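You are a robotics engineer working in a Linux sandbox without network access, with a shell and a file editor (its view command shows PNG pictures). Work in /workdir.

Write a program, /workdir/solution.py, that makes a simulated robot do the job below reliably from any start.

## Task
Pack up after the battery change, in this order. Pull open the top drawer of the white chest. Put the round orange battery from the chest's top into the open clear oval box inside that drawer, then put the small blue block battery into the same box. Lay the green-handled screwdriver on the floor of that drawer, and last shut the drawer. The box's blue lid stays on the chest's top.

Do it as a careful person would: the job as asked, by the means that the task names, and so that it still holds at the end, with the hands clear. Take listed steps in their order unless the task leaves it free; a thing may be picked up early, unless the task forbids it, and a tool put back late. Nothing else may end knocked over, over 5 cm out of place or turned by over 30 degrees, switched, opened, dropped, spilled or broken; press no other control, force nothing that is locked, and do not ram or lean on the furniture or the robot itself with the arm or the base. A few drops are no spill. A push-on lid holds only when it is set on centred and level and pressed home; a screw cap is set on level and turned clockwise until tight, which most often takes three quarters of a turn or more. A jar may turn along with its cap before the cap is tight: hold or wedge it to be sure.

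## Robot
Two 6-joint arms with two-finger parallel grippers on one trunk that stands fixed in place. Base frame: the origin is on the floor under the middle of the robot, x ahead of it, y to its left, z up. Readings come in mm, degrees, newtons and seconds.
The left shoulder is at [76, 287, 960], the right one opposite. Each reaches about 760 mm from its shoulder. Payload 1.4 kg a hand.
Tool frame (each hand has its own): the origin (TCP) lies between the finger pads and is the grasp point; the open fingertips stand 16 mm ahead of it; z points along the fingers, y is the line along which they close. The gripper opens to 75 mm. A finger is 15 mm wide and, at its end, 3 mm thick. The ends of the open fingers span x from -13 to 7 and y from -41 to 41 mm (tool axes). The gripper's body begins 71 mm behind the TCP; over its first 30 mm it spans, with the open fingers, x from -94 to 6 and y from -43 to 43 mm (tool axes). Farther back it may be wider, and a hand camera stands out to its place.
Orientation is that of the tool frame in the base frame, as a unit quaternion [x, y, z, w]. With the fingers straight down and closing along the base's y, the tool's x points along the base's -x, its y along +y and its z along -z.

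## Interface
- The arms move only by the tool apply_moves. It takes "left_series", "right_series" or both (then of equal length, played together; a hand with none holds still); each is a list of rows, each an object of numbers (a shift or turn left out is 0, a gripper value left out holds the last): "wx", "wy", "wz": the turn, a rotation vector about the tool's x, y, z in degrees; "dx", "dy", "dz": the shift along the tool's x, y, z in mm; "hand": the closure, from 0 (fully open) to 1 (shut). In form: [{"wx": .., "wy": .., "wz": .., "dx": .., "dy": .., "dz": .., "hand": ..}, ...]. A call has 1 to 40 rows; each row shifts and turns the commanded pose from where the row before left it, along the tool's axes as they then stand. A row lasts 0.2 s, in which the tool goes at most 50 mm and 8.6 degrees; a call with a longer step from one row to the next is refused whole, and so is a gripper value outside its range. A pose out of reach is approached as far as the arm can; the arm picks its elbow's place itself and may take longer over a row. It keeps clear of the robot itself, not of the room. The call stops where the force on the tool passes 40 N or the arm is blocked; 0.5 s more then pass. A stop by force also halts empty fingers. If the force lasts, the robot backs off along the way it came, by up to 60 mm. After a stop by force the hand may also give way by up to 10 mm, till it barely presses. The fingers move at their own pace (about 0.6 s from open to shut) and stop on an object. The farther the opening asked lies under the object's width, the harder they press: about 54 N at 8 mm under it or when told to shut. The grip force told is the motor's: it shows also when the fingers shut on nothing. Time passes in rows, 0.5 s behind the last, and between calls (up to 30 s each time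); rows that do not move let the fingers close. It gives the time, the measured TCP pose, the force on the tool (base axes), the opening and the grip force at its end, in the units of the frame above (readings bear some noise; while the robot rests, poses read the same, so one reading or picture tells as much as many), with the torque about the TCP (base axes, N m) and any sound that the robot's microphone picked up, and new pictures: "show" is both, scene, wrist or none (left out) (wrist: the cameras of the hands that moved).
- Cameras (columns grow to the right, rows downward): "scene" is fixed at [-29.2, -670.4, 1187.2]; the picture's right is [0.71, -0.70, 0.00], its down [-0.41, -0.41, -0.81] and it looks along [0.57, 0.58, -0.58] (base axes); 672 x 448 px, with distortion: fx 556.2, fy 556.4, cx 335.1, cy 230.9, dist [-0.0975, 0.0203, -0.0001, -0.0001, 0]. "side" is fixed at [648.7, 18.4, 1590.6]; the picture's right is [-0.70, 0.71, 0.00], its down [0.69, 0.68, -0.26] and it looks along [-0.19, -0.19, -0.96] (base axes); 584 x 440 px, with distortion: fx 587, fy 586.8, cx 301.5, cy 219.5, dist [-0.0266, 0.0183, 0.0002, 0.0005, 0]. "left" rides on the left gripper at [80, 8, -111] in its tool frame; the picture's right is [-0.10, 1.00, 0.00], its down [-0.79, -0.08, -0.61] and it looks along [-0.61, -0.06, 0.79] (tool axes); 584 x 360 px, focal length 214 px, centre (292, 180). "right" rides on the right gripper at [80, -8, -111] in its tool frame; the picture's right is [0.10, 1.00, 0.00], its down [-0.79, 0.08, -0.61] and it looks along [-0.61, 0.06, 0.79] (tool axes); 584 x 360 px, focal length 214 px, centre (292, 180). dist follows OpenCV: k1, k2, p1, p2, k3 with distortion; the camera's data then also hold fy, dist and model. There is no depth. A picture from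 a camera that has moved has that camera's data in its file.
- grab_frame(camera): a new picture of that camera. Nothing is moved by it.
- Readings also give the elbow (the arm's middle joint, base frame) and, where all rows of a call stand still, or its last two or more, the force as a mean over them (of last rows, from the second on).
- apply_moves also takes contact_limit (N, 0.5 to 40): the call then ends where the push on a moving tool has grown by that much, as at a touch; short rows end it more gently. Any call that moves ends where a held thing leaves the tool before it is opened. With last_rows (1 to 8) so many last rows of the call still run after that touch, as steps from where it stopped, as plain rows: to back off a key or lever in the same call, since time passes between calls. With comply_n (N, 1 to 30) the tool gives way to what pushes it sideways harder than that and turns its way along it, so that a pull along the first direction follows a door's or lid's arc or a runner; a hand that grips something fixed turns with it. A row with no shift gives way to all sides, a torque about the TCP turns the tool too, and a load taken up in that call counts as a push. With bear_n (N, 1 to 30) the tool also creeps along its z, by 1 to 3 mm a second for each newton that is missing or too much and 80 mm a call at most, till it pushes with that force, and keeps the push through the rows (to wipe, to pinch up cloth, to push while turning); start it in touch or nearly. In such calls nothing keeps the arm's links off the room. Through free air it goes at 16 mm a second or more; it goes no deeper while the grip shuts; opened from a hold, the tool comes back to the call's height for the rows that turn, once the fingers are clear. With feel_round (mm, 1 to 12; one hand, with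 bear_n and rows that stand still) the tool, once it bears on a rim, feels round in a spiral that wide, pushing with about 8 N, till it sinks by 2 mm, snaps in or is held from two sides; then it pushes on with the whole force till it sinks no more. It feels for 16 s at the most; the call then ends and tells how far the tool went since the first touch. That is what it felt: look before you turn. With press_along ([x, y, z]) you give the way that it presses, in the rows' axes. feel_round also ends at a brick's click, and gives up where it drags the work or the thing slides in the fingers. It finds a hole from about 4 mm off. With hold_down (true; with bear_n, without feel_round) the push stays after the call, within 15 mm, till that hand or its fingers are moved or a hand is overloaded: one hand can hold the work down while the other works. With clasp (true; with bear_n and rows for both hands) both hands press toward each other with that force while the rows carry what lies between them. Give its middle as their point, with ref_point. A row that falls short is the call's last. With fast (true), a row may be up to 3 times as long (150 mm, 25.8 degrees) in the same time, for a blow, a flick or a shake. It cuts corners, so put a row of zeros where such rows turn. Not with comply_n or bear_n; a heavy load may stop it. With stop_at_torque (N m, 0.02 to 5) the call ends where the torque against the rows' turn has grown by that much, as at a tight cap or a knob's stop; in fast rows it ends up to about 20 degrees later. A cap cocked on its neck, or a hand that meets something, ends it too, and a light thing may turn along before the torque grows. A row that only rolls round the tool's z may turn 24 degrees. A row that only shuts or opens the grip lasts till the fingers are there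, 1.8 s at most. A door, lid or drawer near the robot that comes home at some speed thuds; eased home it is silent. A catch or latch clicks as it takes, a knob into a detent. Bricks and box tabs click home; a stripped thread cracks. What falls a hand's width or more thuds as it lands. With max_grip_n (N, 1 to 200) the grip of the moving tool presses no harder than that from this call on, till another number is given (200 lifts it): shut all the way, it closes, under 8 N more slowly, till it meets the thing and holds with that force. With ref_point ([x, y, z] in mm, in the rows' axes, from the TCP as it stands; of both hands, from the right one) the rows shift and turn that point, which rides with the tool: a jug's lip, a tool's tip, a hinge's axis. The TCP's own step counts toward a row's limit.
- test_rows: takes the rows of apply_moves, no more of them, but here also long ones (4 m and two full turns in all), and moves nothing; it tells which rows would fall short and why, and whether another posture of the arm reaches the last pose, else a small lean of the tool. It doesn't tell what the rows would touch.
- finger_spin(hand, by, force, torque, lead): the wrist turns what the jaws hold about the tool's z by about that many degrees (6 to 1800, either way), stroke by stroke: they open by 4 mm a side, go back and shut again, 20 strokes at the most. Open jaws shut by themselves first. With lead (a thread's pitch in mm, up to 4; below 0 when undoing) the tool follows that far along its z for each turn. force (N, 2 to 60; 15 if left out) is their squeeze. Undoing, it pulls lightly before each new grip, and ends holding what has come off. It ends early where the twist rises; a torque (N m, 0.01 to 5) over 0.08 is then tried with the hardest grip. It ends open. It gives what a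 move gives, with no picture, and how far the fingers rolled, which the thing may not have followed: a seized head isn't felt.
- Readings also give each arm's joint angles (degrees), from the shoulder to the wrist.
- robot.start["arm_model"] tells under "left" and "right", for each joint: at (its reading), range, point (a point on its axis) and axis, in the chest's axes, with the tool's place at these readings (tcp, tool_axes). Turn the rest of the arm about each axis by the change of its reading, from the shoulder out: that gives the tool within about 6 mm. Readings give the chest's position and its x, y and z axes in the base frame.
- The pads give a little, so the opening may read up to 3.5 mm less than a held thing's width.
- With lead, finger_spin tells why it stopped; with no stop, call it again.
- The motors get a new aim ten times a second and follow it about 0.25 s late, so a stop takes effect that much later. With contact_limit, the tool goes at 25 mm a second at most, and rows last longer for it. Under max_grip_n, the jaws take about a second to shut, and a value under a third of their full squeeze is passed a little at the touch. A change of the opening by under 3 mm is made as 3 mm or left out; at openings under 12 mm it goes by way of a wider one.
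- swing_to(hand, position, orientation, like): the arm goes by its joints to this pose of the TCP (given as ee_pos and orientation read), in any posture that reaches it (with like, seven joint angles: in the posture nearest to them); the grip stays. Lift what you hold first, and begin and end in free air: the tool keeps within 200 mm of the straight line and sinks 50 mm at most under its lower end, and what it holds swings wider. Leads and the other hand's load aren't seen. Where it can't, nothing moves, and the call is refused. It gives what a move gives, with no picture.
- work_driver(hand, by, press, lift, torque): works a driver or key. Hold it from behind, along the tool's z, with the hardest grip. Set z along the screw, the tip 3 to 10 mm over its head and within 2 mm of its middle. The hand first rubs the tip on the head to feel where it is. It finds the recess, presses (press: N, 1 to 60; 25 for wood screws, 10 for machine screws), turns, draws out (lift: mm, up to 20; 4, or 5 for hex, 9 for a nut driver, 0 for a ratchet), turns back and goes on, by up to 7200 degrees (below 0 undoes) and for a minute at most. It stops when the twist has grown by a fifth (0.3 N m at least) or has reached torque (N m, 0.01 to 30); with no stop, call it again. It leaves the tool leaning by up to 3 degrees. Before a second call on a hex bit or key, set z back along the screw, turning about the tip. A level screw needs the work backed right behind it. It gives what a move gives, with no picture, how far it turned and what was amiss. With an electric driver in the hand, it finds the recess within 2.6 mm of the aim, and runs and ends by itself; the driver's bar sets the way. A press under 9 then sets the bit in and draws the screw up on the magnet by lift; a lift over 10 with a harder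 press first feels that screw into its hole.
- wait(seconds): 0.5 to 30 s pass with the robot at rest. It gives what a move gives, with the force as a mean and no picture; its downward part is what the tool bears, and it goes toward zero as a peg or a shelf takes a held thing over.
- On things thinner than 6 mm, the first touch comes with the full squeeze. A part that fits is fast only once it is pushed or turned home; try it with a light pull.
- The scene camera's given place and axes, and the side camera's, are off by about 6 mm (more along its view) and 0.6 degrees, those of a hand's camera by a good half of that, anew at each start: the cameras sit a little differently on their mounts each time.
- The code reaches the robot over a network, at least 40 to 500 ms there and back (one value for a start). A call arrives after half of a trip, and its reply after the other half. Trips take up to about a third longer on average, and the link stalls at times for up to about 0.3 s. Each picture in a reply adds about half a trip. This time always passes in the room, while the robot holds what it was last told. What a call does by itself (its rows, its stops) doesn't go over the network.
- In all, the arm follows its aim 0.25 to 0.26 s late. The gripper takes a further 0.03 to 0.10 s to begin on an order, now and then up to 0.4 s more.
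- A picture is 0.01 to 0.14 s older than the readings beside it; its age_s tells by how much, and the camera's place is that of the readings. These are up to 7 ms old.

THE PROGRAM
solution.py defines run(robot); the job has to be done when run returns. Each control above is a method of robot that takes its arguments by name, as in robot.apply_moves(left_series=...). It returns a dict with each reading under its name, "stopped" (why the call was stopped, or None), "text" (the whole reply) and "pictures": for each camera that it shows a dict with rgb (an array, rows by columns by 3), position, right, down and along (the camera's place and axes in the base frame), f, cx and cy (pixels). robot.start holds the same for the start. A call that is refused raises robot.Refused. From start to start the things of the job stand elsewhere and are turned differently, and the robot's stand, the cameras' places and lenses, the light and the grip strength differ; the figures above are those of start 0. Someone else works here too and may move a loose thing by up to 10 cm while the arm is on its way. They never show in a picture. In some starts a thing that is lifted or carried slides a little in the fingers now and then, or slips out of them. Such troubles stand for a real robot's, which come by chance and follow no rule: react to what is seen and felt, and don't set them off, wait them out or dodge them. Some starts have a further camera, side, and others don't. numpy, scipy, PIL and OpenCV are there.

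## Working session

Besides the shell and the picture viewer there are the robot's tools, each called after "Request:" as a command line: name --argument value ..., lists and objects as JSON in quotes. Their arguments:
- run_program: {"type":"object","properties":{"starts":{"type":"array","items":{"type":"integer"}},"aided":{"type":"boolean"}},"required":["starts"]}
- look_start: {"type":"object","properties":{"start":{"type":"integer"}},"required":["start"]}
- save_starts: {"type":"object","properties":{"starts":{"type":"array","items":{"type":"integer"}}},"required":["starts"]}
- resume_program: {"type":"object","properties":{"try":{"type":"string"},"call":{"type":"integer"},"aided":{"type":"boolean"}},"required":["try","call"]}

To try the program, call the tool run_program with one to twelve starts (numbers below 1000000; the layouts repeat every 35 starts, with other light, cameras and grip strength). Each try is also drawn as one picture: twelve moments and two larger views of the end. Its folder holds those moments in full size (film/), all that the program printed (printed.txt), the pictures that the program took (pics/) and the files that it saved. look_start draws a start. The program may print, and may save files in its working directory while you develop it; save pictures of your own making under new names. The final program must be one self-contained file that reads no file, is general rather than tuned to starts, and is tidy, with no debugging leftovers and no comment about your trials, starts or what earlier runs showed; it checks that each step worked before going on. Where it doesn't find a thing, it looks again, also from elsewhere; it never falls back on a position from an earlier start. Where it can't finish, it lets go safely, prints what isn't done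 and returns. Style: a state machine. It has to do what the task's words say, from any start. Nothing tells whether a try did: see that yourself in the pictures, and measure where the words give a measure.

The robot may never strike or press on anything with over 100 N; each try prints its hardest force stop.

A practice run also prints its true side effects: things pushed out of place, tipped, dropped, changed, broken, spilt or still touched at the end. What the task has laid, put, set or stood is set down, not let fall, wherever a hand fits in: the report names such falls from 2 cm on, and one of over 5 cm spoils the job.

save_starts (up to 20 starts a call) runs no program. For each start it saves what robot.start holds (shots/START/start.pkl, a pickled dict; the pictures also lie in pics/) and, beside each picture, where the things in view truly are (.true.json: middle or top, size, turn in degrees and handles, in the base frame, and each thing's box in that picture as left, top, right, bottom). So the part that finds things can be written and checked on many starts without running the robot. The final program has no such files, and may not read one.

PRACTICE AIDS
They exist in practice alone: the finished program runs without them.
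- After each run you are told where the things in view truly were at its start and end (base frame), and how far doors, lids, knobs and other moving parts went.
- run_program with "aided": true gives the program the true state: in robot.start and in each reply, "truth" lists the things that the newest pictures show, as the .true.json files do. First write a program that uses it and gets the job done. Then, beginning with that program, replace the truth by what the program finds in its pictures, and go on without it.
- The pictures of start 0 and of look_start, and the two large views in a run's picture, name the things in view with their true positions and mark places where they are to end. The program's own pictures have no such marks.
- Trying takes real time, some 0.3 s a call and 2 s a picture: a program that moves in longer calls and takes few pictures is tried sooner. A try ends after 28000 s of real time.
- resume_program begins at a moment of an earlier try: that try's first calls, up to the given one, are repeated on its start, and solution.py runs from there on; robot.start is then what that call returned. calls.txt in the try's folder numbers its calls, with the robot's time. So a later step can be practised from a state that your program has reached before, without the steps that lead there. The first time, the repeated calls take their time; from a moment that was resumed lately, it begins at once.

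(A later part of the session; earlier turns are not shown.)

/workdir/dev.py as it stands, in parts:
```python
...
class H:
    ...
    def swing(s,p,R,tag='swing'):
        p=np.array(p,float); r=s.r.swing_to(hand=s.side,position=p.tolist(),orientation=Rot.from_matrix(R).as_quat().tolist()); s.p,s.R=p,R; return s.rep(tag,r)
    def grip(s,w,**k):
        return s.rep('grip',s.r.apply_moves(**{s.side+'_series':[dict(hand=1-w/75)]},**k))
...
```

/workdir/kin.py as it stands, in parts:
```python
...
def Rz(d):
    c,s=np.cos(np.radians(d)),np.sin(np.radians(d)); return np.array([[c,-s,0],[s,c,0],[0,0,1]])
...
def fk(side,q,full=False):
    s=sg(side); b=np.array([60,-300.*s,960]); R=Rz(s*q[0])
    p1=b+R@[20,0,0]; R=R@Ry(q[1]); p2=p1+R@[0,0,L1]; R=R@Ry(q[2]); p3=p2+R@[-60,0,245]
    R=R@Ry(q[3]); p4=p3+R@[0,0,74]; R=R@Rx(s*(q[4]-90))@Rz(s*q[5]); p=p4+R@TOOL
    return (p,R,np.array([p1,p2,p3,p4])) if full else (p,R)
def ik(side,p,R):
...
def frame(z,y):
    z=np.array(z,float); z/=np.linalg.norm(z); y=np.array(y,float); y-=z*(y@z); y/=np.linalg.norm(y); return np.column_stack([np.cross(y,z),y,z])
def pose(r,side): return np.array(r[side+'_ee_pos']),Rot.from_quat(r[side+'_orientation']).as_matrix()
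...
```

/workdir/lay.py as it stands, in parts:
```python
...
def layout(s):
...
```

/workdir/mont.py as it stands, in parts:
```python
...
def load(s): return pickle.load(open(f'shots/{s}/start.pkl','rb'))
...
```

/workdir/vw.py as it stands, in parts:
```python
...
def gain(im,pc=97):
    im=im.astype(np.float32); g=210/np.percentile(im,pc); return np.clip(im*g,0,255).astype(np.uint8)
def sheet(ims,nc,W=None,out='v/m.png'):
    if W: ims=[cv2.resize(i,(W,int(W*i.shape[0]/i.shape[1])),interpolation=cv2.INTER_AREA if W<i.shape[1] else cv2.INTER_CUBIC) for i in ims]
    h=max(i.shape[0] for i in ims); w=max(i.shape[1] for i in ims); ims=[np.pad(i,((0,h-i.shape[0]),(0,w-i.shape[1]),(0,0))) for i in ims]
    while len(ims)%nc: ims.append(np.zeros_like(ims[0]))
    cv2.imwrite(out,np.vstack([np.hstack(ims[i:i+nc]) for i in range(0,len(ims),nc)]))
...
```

View /workdir/v/m.png

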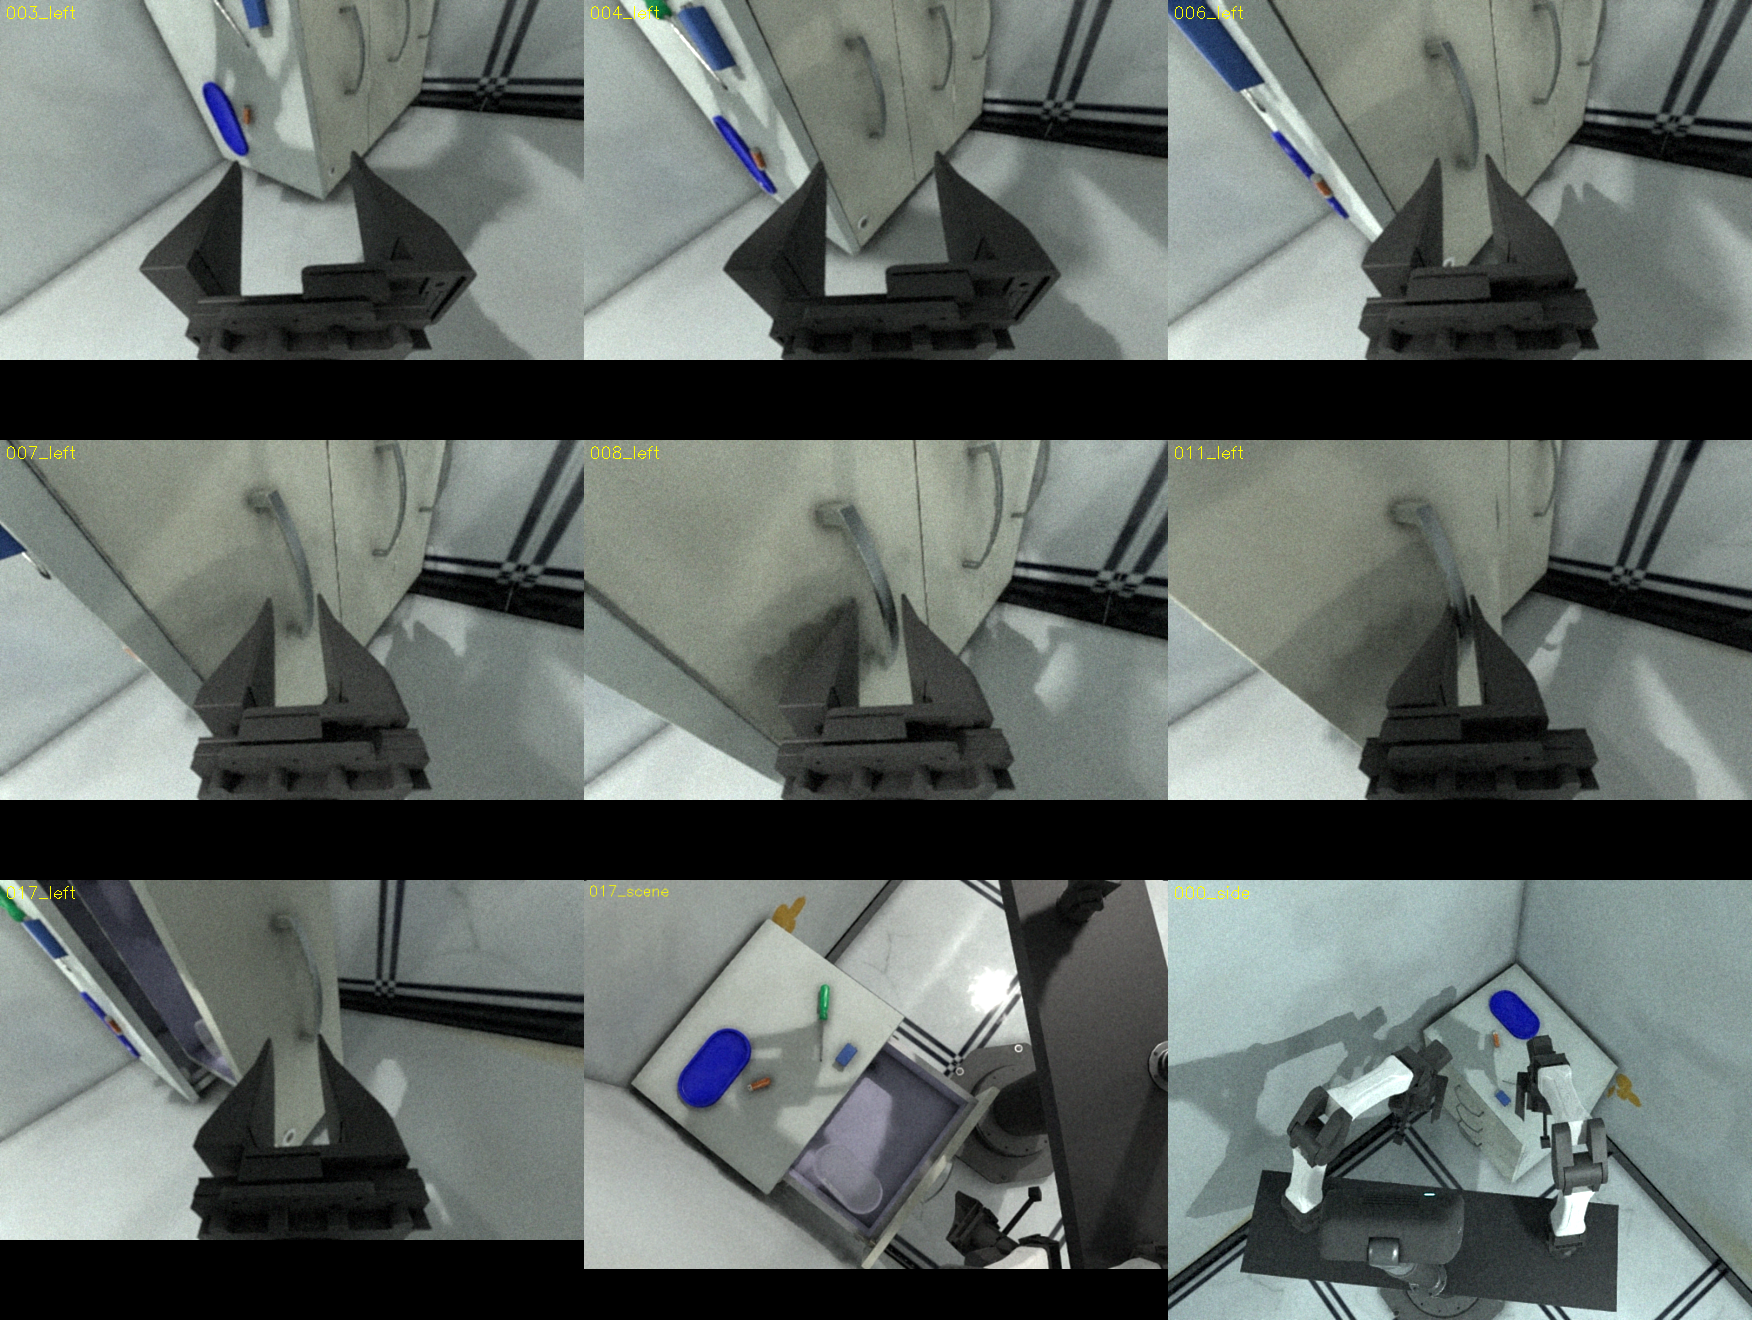

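```bash
cd /workdir; cat > cam.py <<'E'
import numpy as np,cv2,json
class Cam:
    def __init__(s,d):
        s.p=np.array(d['position'],float); M=np.column_stack([d['right'],d['down'],d['along']]); U,_,V=np.linalg.svd(M); s.R=U@V
        s.f=np.array([d['f'],d.get('fy',d['f'])]); s.c=np.array([d['cx'],d['cy']]); s.k=np.array(d.get('dist',np.zeros(5)),float); s.rgb=d.get('rgb')
    def proj(s,P):
        Q=(np.asarray(P,float)-s.p)@s.R; z=np.maximum(Q[...,2:],1e-3); u=Q[...,:2]/z; r2=np.minimum((u*u).sum(-1,keepdims=True),2.0)
        return u*(1+s.k[0]*r2+s.k[1]*r2*r2)*s.f+s.c
    def ray(s,uv):
        d=(np.asarray(uv,float)-s.c)/s.f; u=d.copy()
        for _ in range(6):
            r2=(u*u).sum(-1,keepdims=True); u=d/(1+s.k[0]*r2+s.k[1]*r2*r2)
        return np.concatenate([u,np.ones_like(u[...,:1])],-1)@s.R.T
    def onz(s,uv,z):
        d=s.ray(uv); return s.p+d*((z-s.p[2])/d[...,2:])
def loadcam(f):
    d=json.load(open(f.replace('.png','.json'))); d['rgb']=cv2.imread(f)[:,:,::-1]; return Cam(d)
def ortho(c,O,A,B,ra,rb,px=1.0):
    a,b=np.meshgrid(np.arange(*ra,px),np.arange(*rb,px)[::-1]); P=O+a[...,None]*A+b[...,None]*B; uv=c.proj(P).astype(np.float32)
    return cv2.remap(np.ascontiguousarray(c.rgb[:,:,::-1]),uv[...,0],uv[...,1],cv2.INTER_CUBIC)
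def grid(im,ra,rb,px,st=50):
    im=im.copy(); o=im.copy()
    for a in range(int(np.ceil(ra[0]/st)*st),int(ra[1]),st):
        x=int((a-ra[0])/px); cv2.line(o,(x,0),(x,im.shape[0]),(0,255,255),1); cv2.putText(im,str(a),(x+2,12),0,0.4,(0,255,255),1)
    for b in range(int(np.ceil(rb[0]/st)*st),int(rb[1]),st):
        y=int((rb[1]-b)/px)-1; cv2.line(o,(0,y),(im.shape[1],y),(0,255,255),1); cv2.putText(im,str(b),(2,y-2),0,0.4,(0,255,255),1)
    return cv2.addWeighted(im,0.8,o,0.2,0)
E
cat kin.py dev.py > solution.py; cat >> solution.py <<'E'
def run(robot):
    log=[]; h=H(robot,'left',log); g=H(robot,'right',log)
    try:
        g.swing(np.array([330,-150,830.]),frame([0,0,-1],[0,1,0]))
        # left camera looks along -y, level
        cR=np.array([[-0.10,-0.79,-0.61],[1.0,-0.08,-0.06],[0,-0.61,0.79]])
        R=frame([0,-0.8,-0.6],[1,0,0])
        for R in (frame([0.1,-0.8,-0.6],[1,0,0]),):
            p=np.array([330,110,790.]); print(ik('left',p,R)); h.swing(p,R)
        for w in (75,20):
            g.grip(w)
            for yaw in (0,90,-90):
                g.swing(np.array([330,-150,830.]),Rz(yaw)@frame([0,0,-1],[0,1,0])); robot.grab_frame(camera='left'); g.log[-1]['pic']=robot.grab_frame(camera='left')['pictures']
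    finally:
        pickle.dump(log,open('log.pkl','wb'))
E
python3 - <<'E'
import os,sys; sys.path.insert(0,'/workdir'); os.chdir('/workdir')
from cam import *; from lay import *; from vw import *
ims=[]
for s,c in ((23,'side'),(17,'side')):
    T,C,H=layout(s); k=loadcam(f'shots/{s}/pics/000_{c}.png'); ra,rb=(-300,300),(-80,450)
    ims.append(grid(gain(ortho(k,np.array([*H[:2],603]),C[:,0],C[:,1],ra,rb)),ra,rb,1))
k=loadcam('shots/1/pics/000_side.png'); ra,rb=(-500,500),(-250,280); ims.append(grid(gain(ortho(k,np.array([0,0,865]),np.array([0,-1,0]),np.array([1,0,0]),ra,rb,1.67)),ra,rb,1.67,100))
for s,c in ((9,'scene'),(8,'scene'),(23,'scene')):
    T,C,H=layout(s); k=loadcam(f'shots/{s}/pics/000_{c}.png'); ra,rb=(-300,300),(0,650)
    ims.append(grid(gain(ortho(k,np.array([*H[:2],0])+C[:,1]*31,C[:,0],C[:,2],ra,rb)),ra,rb,1))
sheet(ims,3)
E
```

```text
(no output)
```

View /workdir/v/m.png

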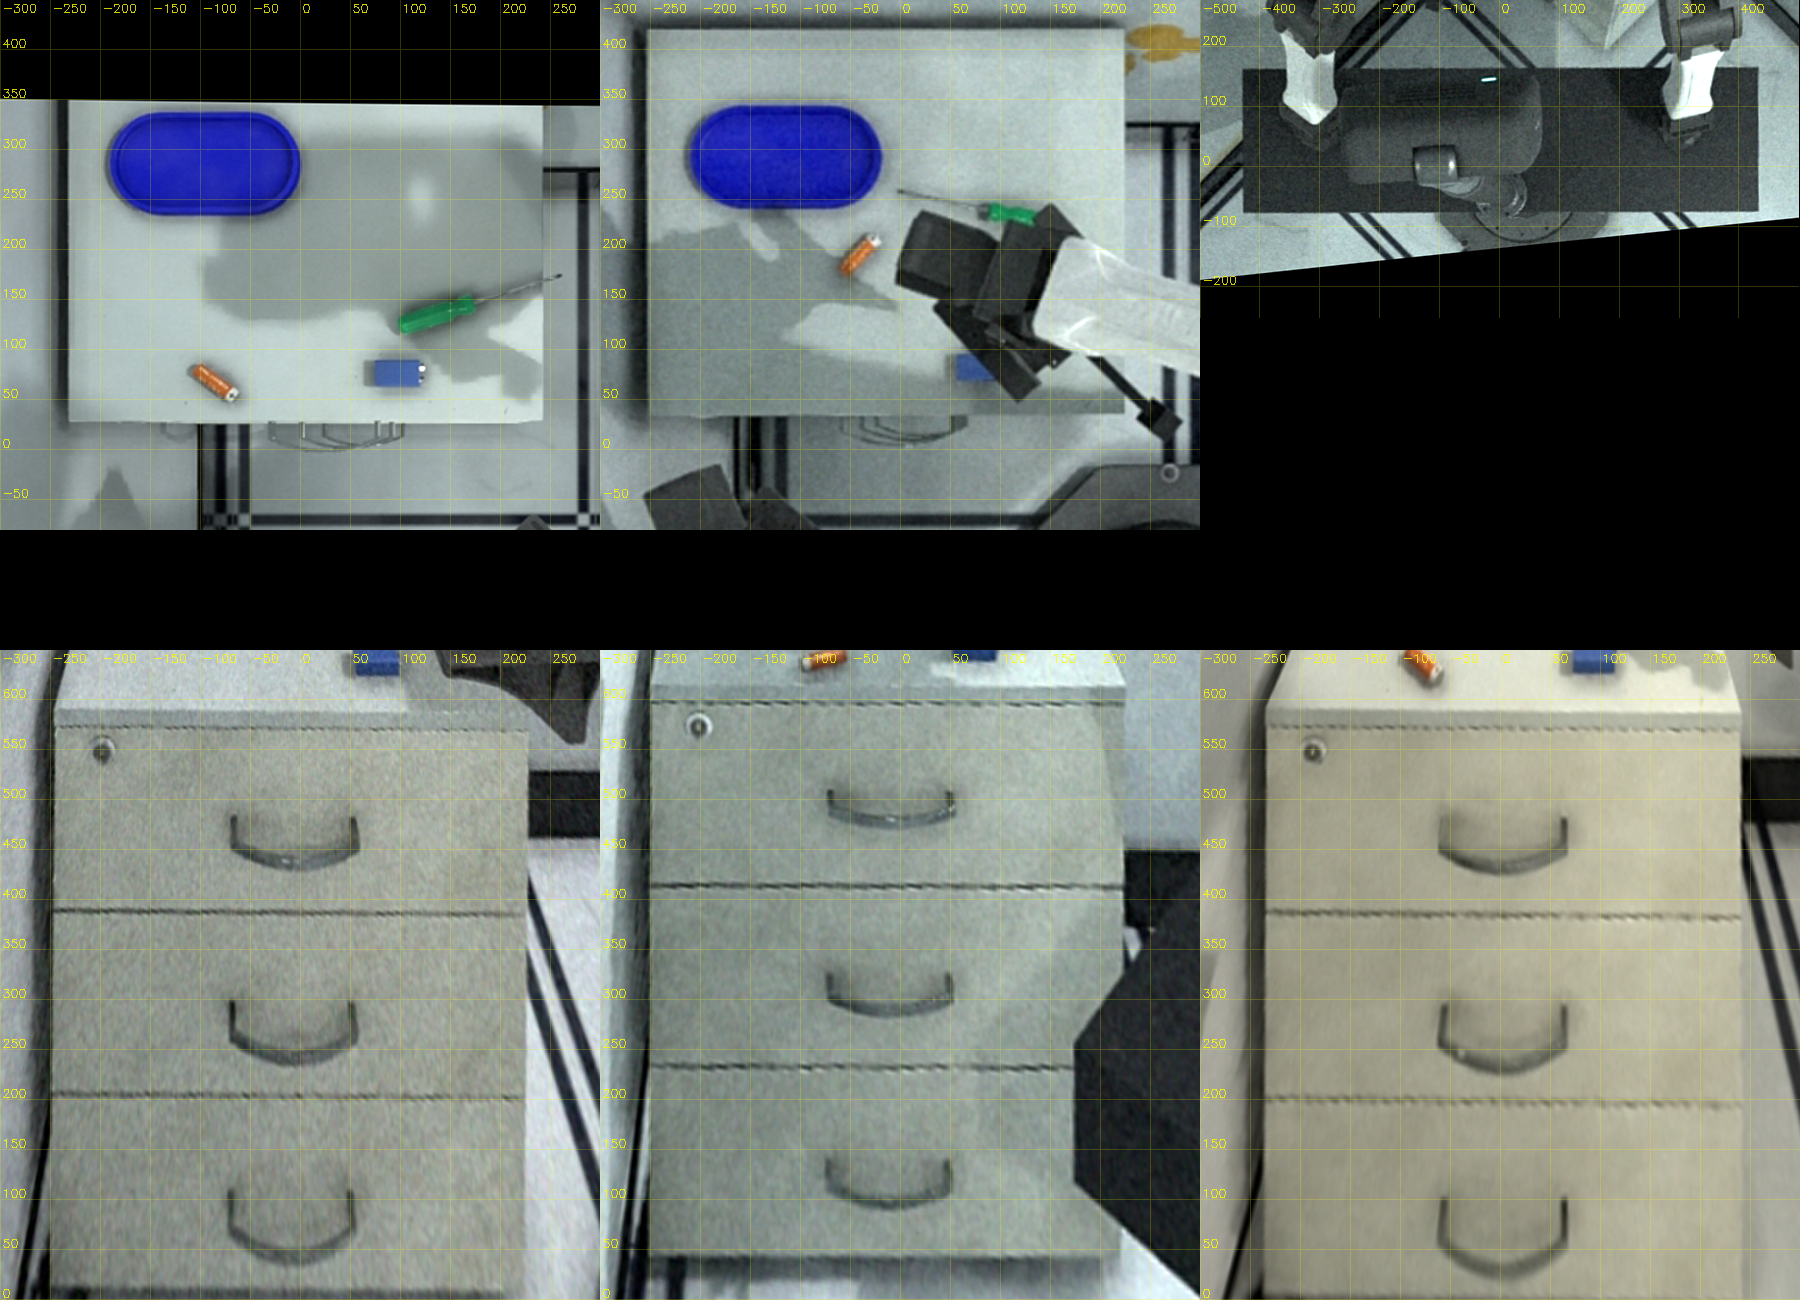

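Request:
run_program --starts '[3]'

```text
start 3: the program ran to its end; ended at 14 s after 22 calls; force stops 0; side effects: none; picture: runs/006_start3/film.png
truly, at the start (base frame, mm): top drawer middle [698.0, -144.0, 464.0], slid to 0.0 (shut 0.0, open 300.0); zinc-carbon battery middle [696.0, -109.0, 610.0], turned 162.0 degrees; block battery middle [563.0, -144.0, 612.0], turned -45.0 degrees; cross-head screwdriver middle [651.0, -349.0, 612.0], turned -66.0 degrees
truly, at the end (base frame, mm): top drawer middle [698.0, -144.0, 464.0], slid to 0.0 (shut 0.0, open 300.0); zinc-carbon battery middle [696.0, -109.0, 610.0], turned 162.0 degrees; block battery middle [563.0, -144.0, 612.0], turned -45.0 degrees; cross-head screwdriver middle [651.0, -349.0, 612.0], turned -66.0 degrees
truly, parts that move: top drawer slides from 0 (shut) to 300 (open) mm: 0 at the start, 0 to 0 on the way, 0 at the end
swing t 0.9 at [ 327.9 -151.5  831.7] err [-2.1 -1.5  1.7] [0.2 0.1 0.2] F [-2.5, -1.5, 0.9] w 75.1 None
[ 18.3  19.4 145.4 -14.7  43.6 -55.7]
swing t 2.3 at [331.  109.6 787.8] err [ 1.  -0.4 -2.2] [0.2 0.2 0.4] F [3.1, -2.4, -1.6] w 75.1 None
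grip t 3.0 at [ 327.8 -151.1  831.8] err [-2.2 -1.1  1.8] [0.2 0.1 0.3] F [-2.8, -2.8, 0.9] w 75.1 None
swing t 3.8 at [ 327.8 -151.1  831.8] err [-2.2 -1.1  1.8] [0.2 0.1 0.3] F [-4.6, -1.8, 0.2] w 75.1 None
swing t 5.3 at [ 329.9 -150.6  828.3] err [-0.1 -0.6 -1.7] [-0.2  0.3 -0.2] F [3.1, 1.2, -1.3] w 75.1 None
swing t 7.4 at [ 329.2 -148.8  828.6] err [-0.8  1.2 -1.4] [-0.   0.2  0.6] F [2.6, 2.0, 0.2] w 75.1 None
grip t 8.8 at [ 329.4 -149.2  828.5] err [-0.6  0.8 -1.5] [-0.2  0.3  0.4] F [1.6, 2.4, -0.9] w 19.7 None
swing t 10.1 at [ 329.7 -150.6  832. ] err [-0.3 -0.6  2. ] [ 0.2 -0.3 -0.6] F [-1.5, 0.1, 0.5] w 19.7 None
swing t 11.6 at [ 330.3 -150.9  827.4] err [ 0.3 -0.9 -2.6] [-0.2  0.2 -0.6] F [5.2, 2.4, -1.0] w 19.7 None
swing t 13.6 at [ 329.5 -149.3  828.2] err [-0.5  0.7 -1.8] [-0.   0.3  0.4] F [2.8, 0.4, -1.5] w 19.7 None
```

```bash
cd /workdir; python3 - <<'E'
import pickle
from cam import *; from vw import *; from kin import *
L=pickle.load(open('runs/006_start3/log.pkl','rb')); ims=[]
for e in L:
    if 'pic' in e:
        k=Cam(e['pic']['left']); p,R=pose(e['r'],'right')
        v=(p-k.p)@R; A=R[:,0] if abs(v[1])>abs(v[0]) else R[:,1]
        O=p-(44*R[:,0] if abs(v[1])<abs(v[0]) else 0)
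        ra,rb=(-150,130),(-40,290); ims.append(grid(gain(ortho(k,O,A,-R[:,2],ra,rb,0.5),80),ra,rb,0.5,25)); print(v.round())
sheet([ims[i] for i in (0,1,2,3,4,5)],3)
E
```

```text
[   2. -398.  -43.]
[397.  -4. -37.]
[-395.   -2.  -38.]
[  -7. -397.  -43.]
[398.  -8. -36.]
[-396.   -0.  -38.]
```

View /workdir/v/m.png

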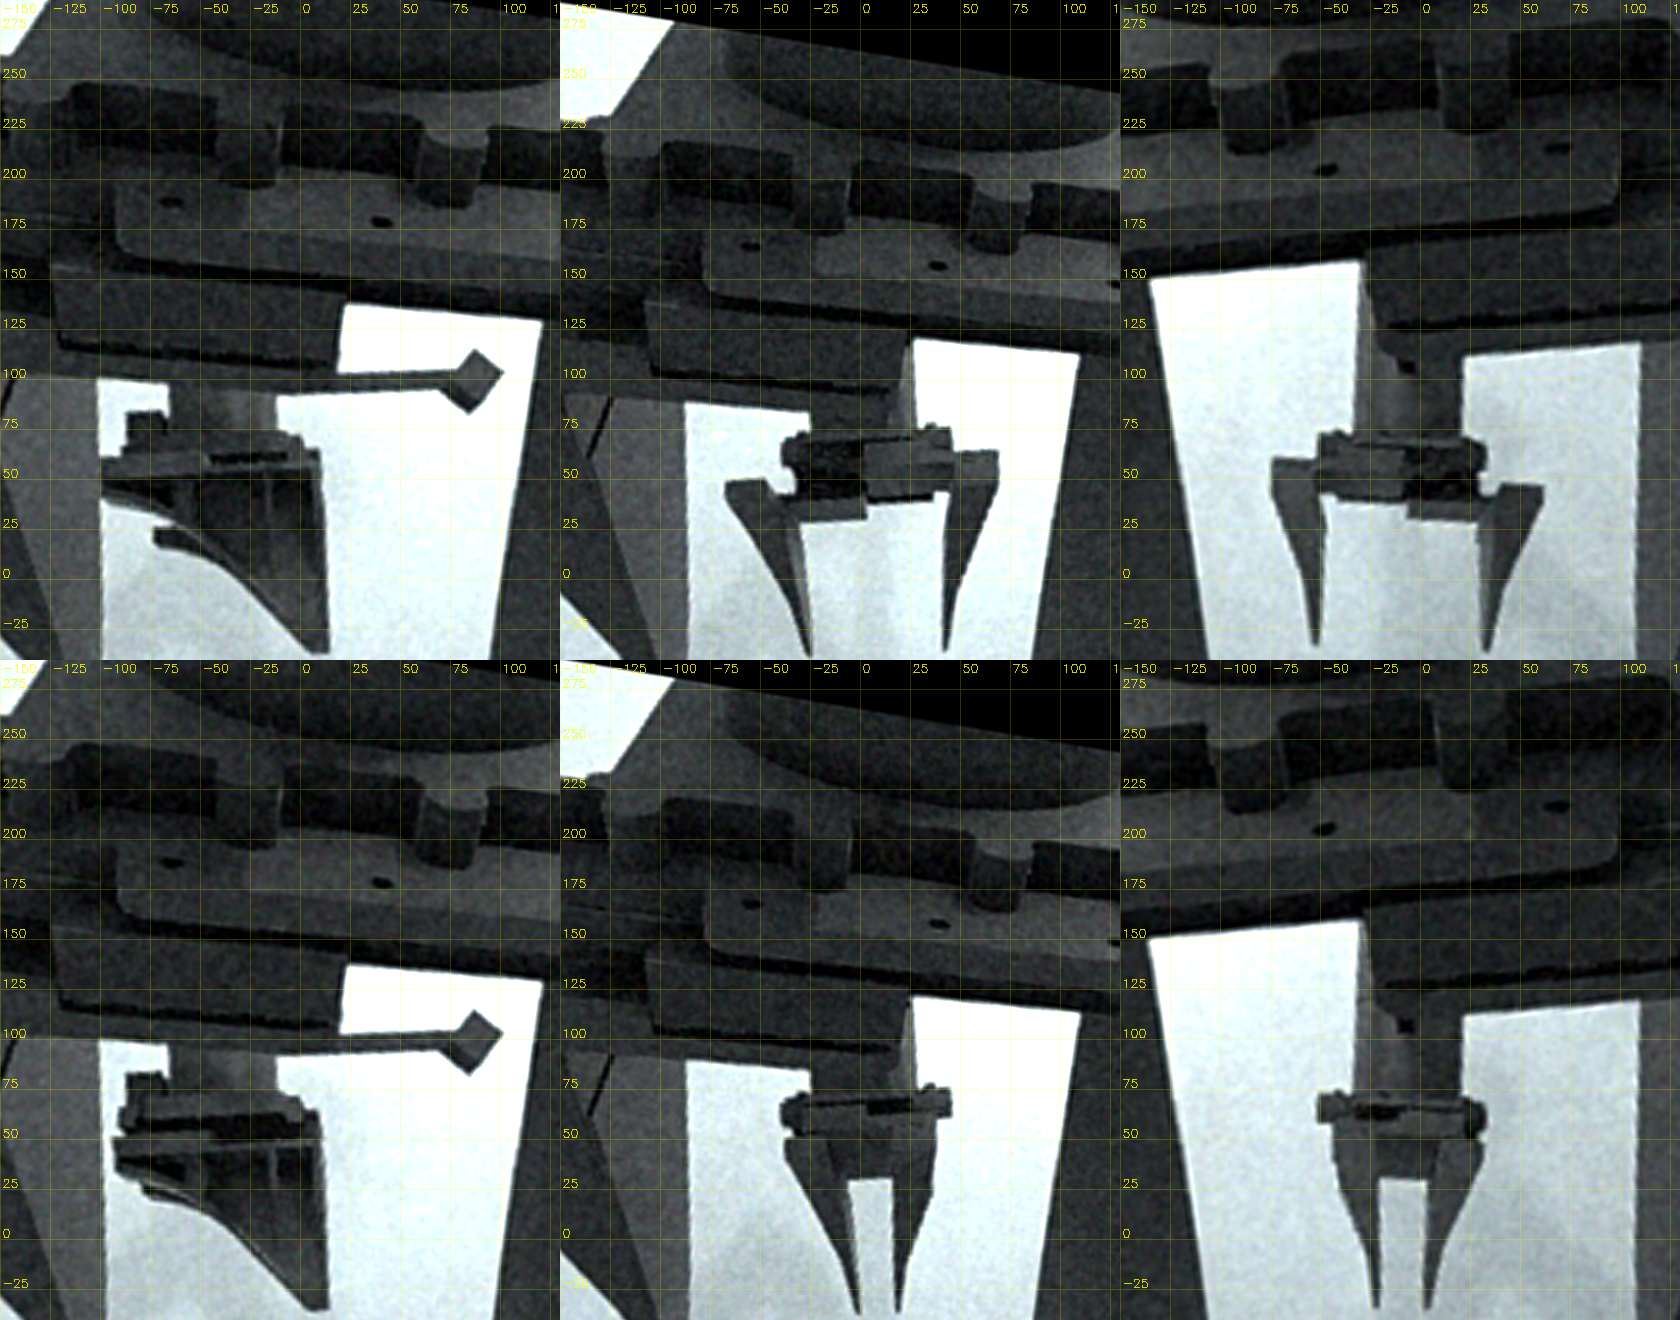

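```bash
cd /workdir
python3 - <<'E'
from cam import *; from lay import *; from vw import *; from kin import *; from mont import load
def box(im,k,O,C,lo,hi,col):
    P=np.array([[x,y,z] for x in (lo[0],hi[0]) for y in (lo[1],hi[1]) for z in (lo[2],hi[2])])@C.T+O
    for i in range(8):
        for b in (1,2,4):
            if not i&b: cv2.polylines(im,[(k.proj(np.linspace(P[i],P[i|b],12))*S*8).astype(np.int32)],False,col,1,cv2.LINE_AA,3)
def circ(im,k,c,r,col):
    a=np.linspace(0,6.29,30); cv2.polylines(im,[(k.proj(np.c_[np.cos(a)*r+c[0],np.sin(a)*r+c[1],a*0+c[2]])*S*8).astype(np.int32)],False,col,1,cv2.LINE_AA,3)
ims=[];S=1.3
for s,c in ((4,'scene'),(10,'scene'),(34,'scene')):
    k=loadcam(f'shots/{s}/pics/000_{c}.png'); im=cv2.resize(gain(k.rgb[:,:,::-1],90),None,fx=S,fy=S); d=load(s)
    box(im,k,np.zeros(3),np.eye(3),(-75,-430,815),(165,430,865),(0,255,0))
    for z in (100,300,500,700): circ(im,k,(0,0,z),65,(0,255,255))
    for side in ('left','right'):
        p,R,P=fk(side,np.array(d[side+'_joint angles'])[[0,1,3,4,5,6]],True)
        for x in list(P)+[P[3]-R[:,0]*50]:
            u=k.proj(x)*S; cv2.circle(im,tuple(u.astype(int)),int(40*k.f[0]*S/((x-k.p)@k.R[:,2])),(0,0,255),1)
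    ims.append(im)
k=loadcam('runs/005_start1/pics/017_scene.png'); T,C,H=layout(1); S=3; im=cv2.resize(gain(k.rgb[:,:,::-1],90),None,fx=S,fy=S,interpolation=cv2.INTER_CUBIC)
O=np.array([*H[:2],0])+C[:,1]*31
box(im,k,O,C,(-237,0,603),(237,385,603),(0,255,0)); box(im,k,O-C[:,1]*263,C,(-237,0,402),(237,18,584),(0,0,255));box(im,k,O-C[:,1]*263,C,(-193,32,425),(193,263,545),(0,255,255))
ims.append(im[430:1340,520:1440])
sheet(ims,2,800)
E
```

```text
(no output)
```

View /workdir/v/m.png

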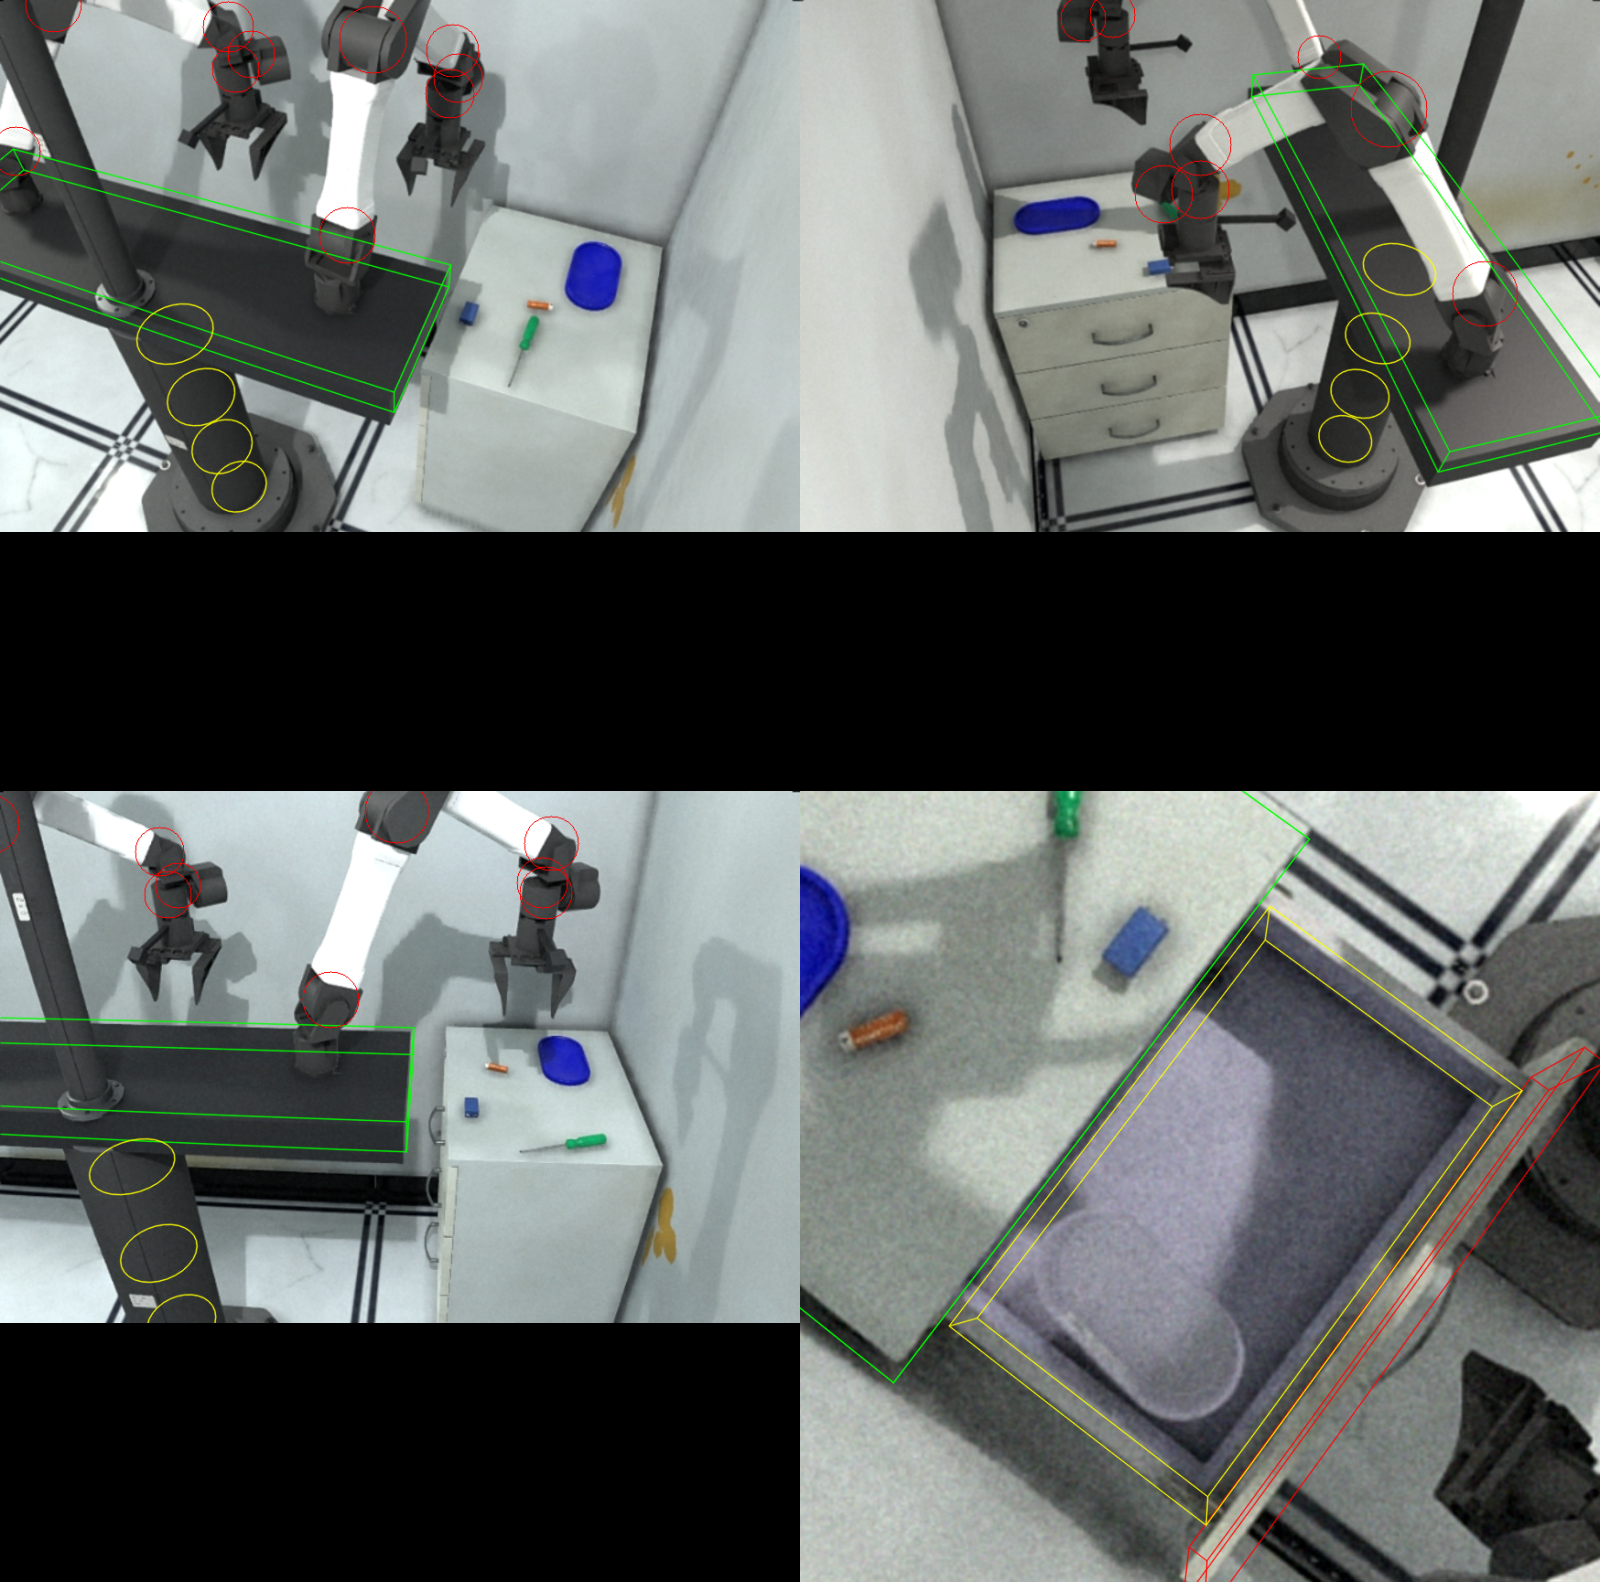

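```bash
cd /workdir
python3 - <<'E'
import pickle
from kin import *
np.set_printoptions(precision=2,suppress=True,linewidth=200)
for f in ('runs/005_start1/log.pkl','runs/006_start3/log.pkl'):
    prev={}
    for e in pickle.load(open(f,'rb'))[:16]:
        s=e['side']; qc=ik(s,*e['cmd']); qm=np.array(e['r'][s+'_joint angles'])[[0,1,3,4,5,6]]
        if qc is None: continue
        print(s[0],e['tag'],(qm-qc),np.sign((qc-prev.get(s,qc)).round(1)).astype(int)); prev[s]=qc
E
```

```text
r swing [ 0.1  0.1 -0.4 -0.6  0.1  0.3] [0 0 0 0 0 0]
l swing [ 0.   -0.62 -0.54  0.18  0.2  -0.37] [0 0 0 0 0 0]
l look [ 0.   -0.62 -0.44  0.18  0.2  -0.47] [0 0 0 0 0 0]
l go [ 0.1  -0.65  0.37  0.5   0.2  -0.37] [ 0  1 -1 -1  0  0]
l grip [ 0.   -0.45  0.27  0.3   0.1  -0.07] [0 0 0 0 0 0]
l go [-0.26 -0.5   0.14 -0.55 -0.54 -0.21] [ 1  1 -1  1  1  1]
l go [-0.19 -0.76  0.43 -0.59 -0.51 -0.19] [ 1  1 -1  1  1  1]
l go [-0.24 -0.84  0.56 -0.61 -0.54 -0.27] [ 1  1 -1  1  1  1]
l grip [-0.24 -0.84  0.46  1.39  0.26  1.93] [0 0 0 0 0 0]
l go [ 0.11  0.36 -0.95 -0.75  1.26  3.02] [-1 -1  1 -1 -1 -1]
l go [ 0.13  0.15 -0.82 -0.39  1.17  3.08] [-1 -1  1 -1 -1 -1]
l go [ 0.25 -0.18 -0.76  0.24  1.06  3.1 ] [-1  0  1 -1 -1 -1]
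l go [ 0.63 -0.86 -0.62  1.56  0.81  3.33] [-1  1  1 -1 -1 -1]
l go [ 0.64 -0.88 -0.42  1.26  0.04  3.54] [-1  1  1 -1 -1 -1]
l grip [ 0.54 -0.68 -0.12  0.46  0.14  0.74] [0 0 0 0 0 0]
l go [ 0.5   0.82 -0.32  0.12  0.84  0.63] [-1 -1  1 -1 -1 -1]
r swing [-0.13 -0.63  0.49  0.14 -0.2  -0.33] [0 0 0 0 0 0]
l swing [ 0.16  0.64 -0.25 -0.37  0.41  0.49] [0 0 0 0 0 0]
r grip [-0.13 -0.63  0.49  0.14 -0.3  -0.43] [0 0 0 0 0 0]
r swing [-0.13 -0.63  0.49  0.14 -0.3  -0.43] [0 0 0 0 0 0]
r swing [-0.1   0.37 -0.03 -0.04 -0.1   0.1 ] [ 1 -1  1 -1  0 -1]
r swing [ 0.27  0.42 -0.09 -0.14 -0.1  -0.33] [-1 -1  1 -1  0  1]
r grip [ 0.07  0.42 -0.09  0.06  0.   -0.23] [0 0 0 0 0 0]
r swing [-0.13 -0.63  0.39 -0.16  0.    0.47] [ 1  1 -1  1  0 -1]
r swing [-0.2   0.57 -0.13 -0.14  0.1   0.5 ] [ 1 -1  1 -1  0 -1]
r swing [ 0.07  0.52 -0.19 -0.04 -0.1  -0.33] [-1 -1  1 -1  0  1]
```

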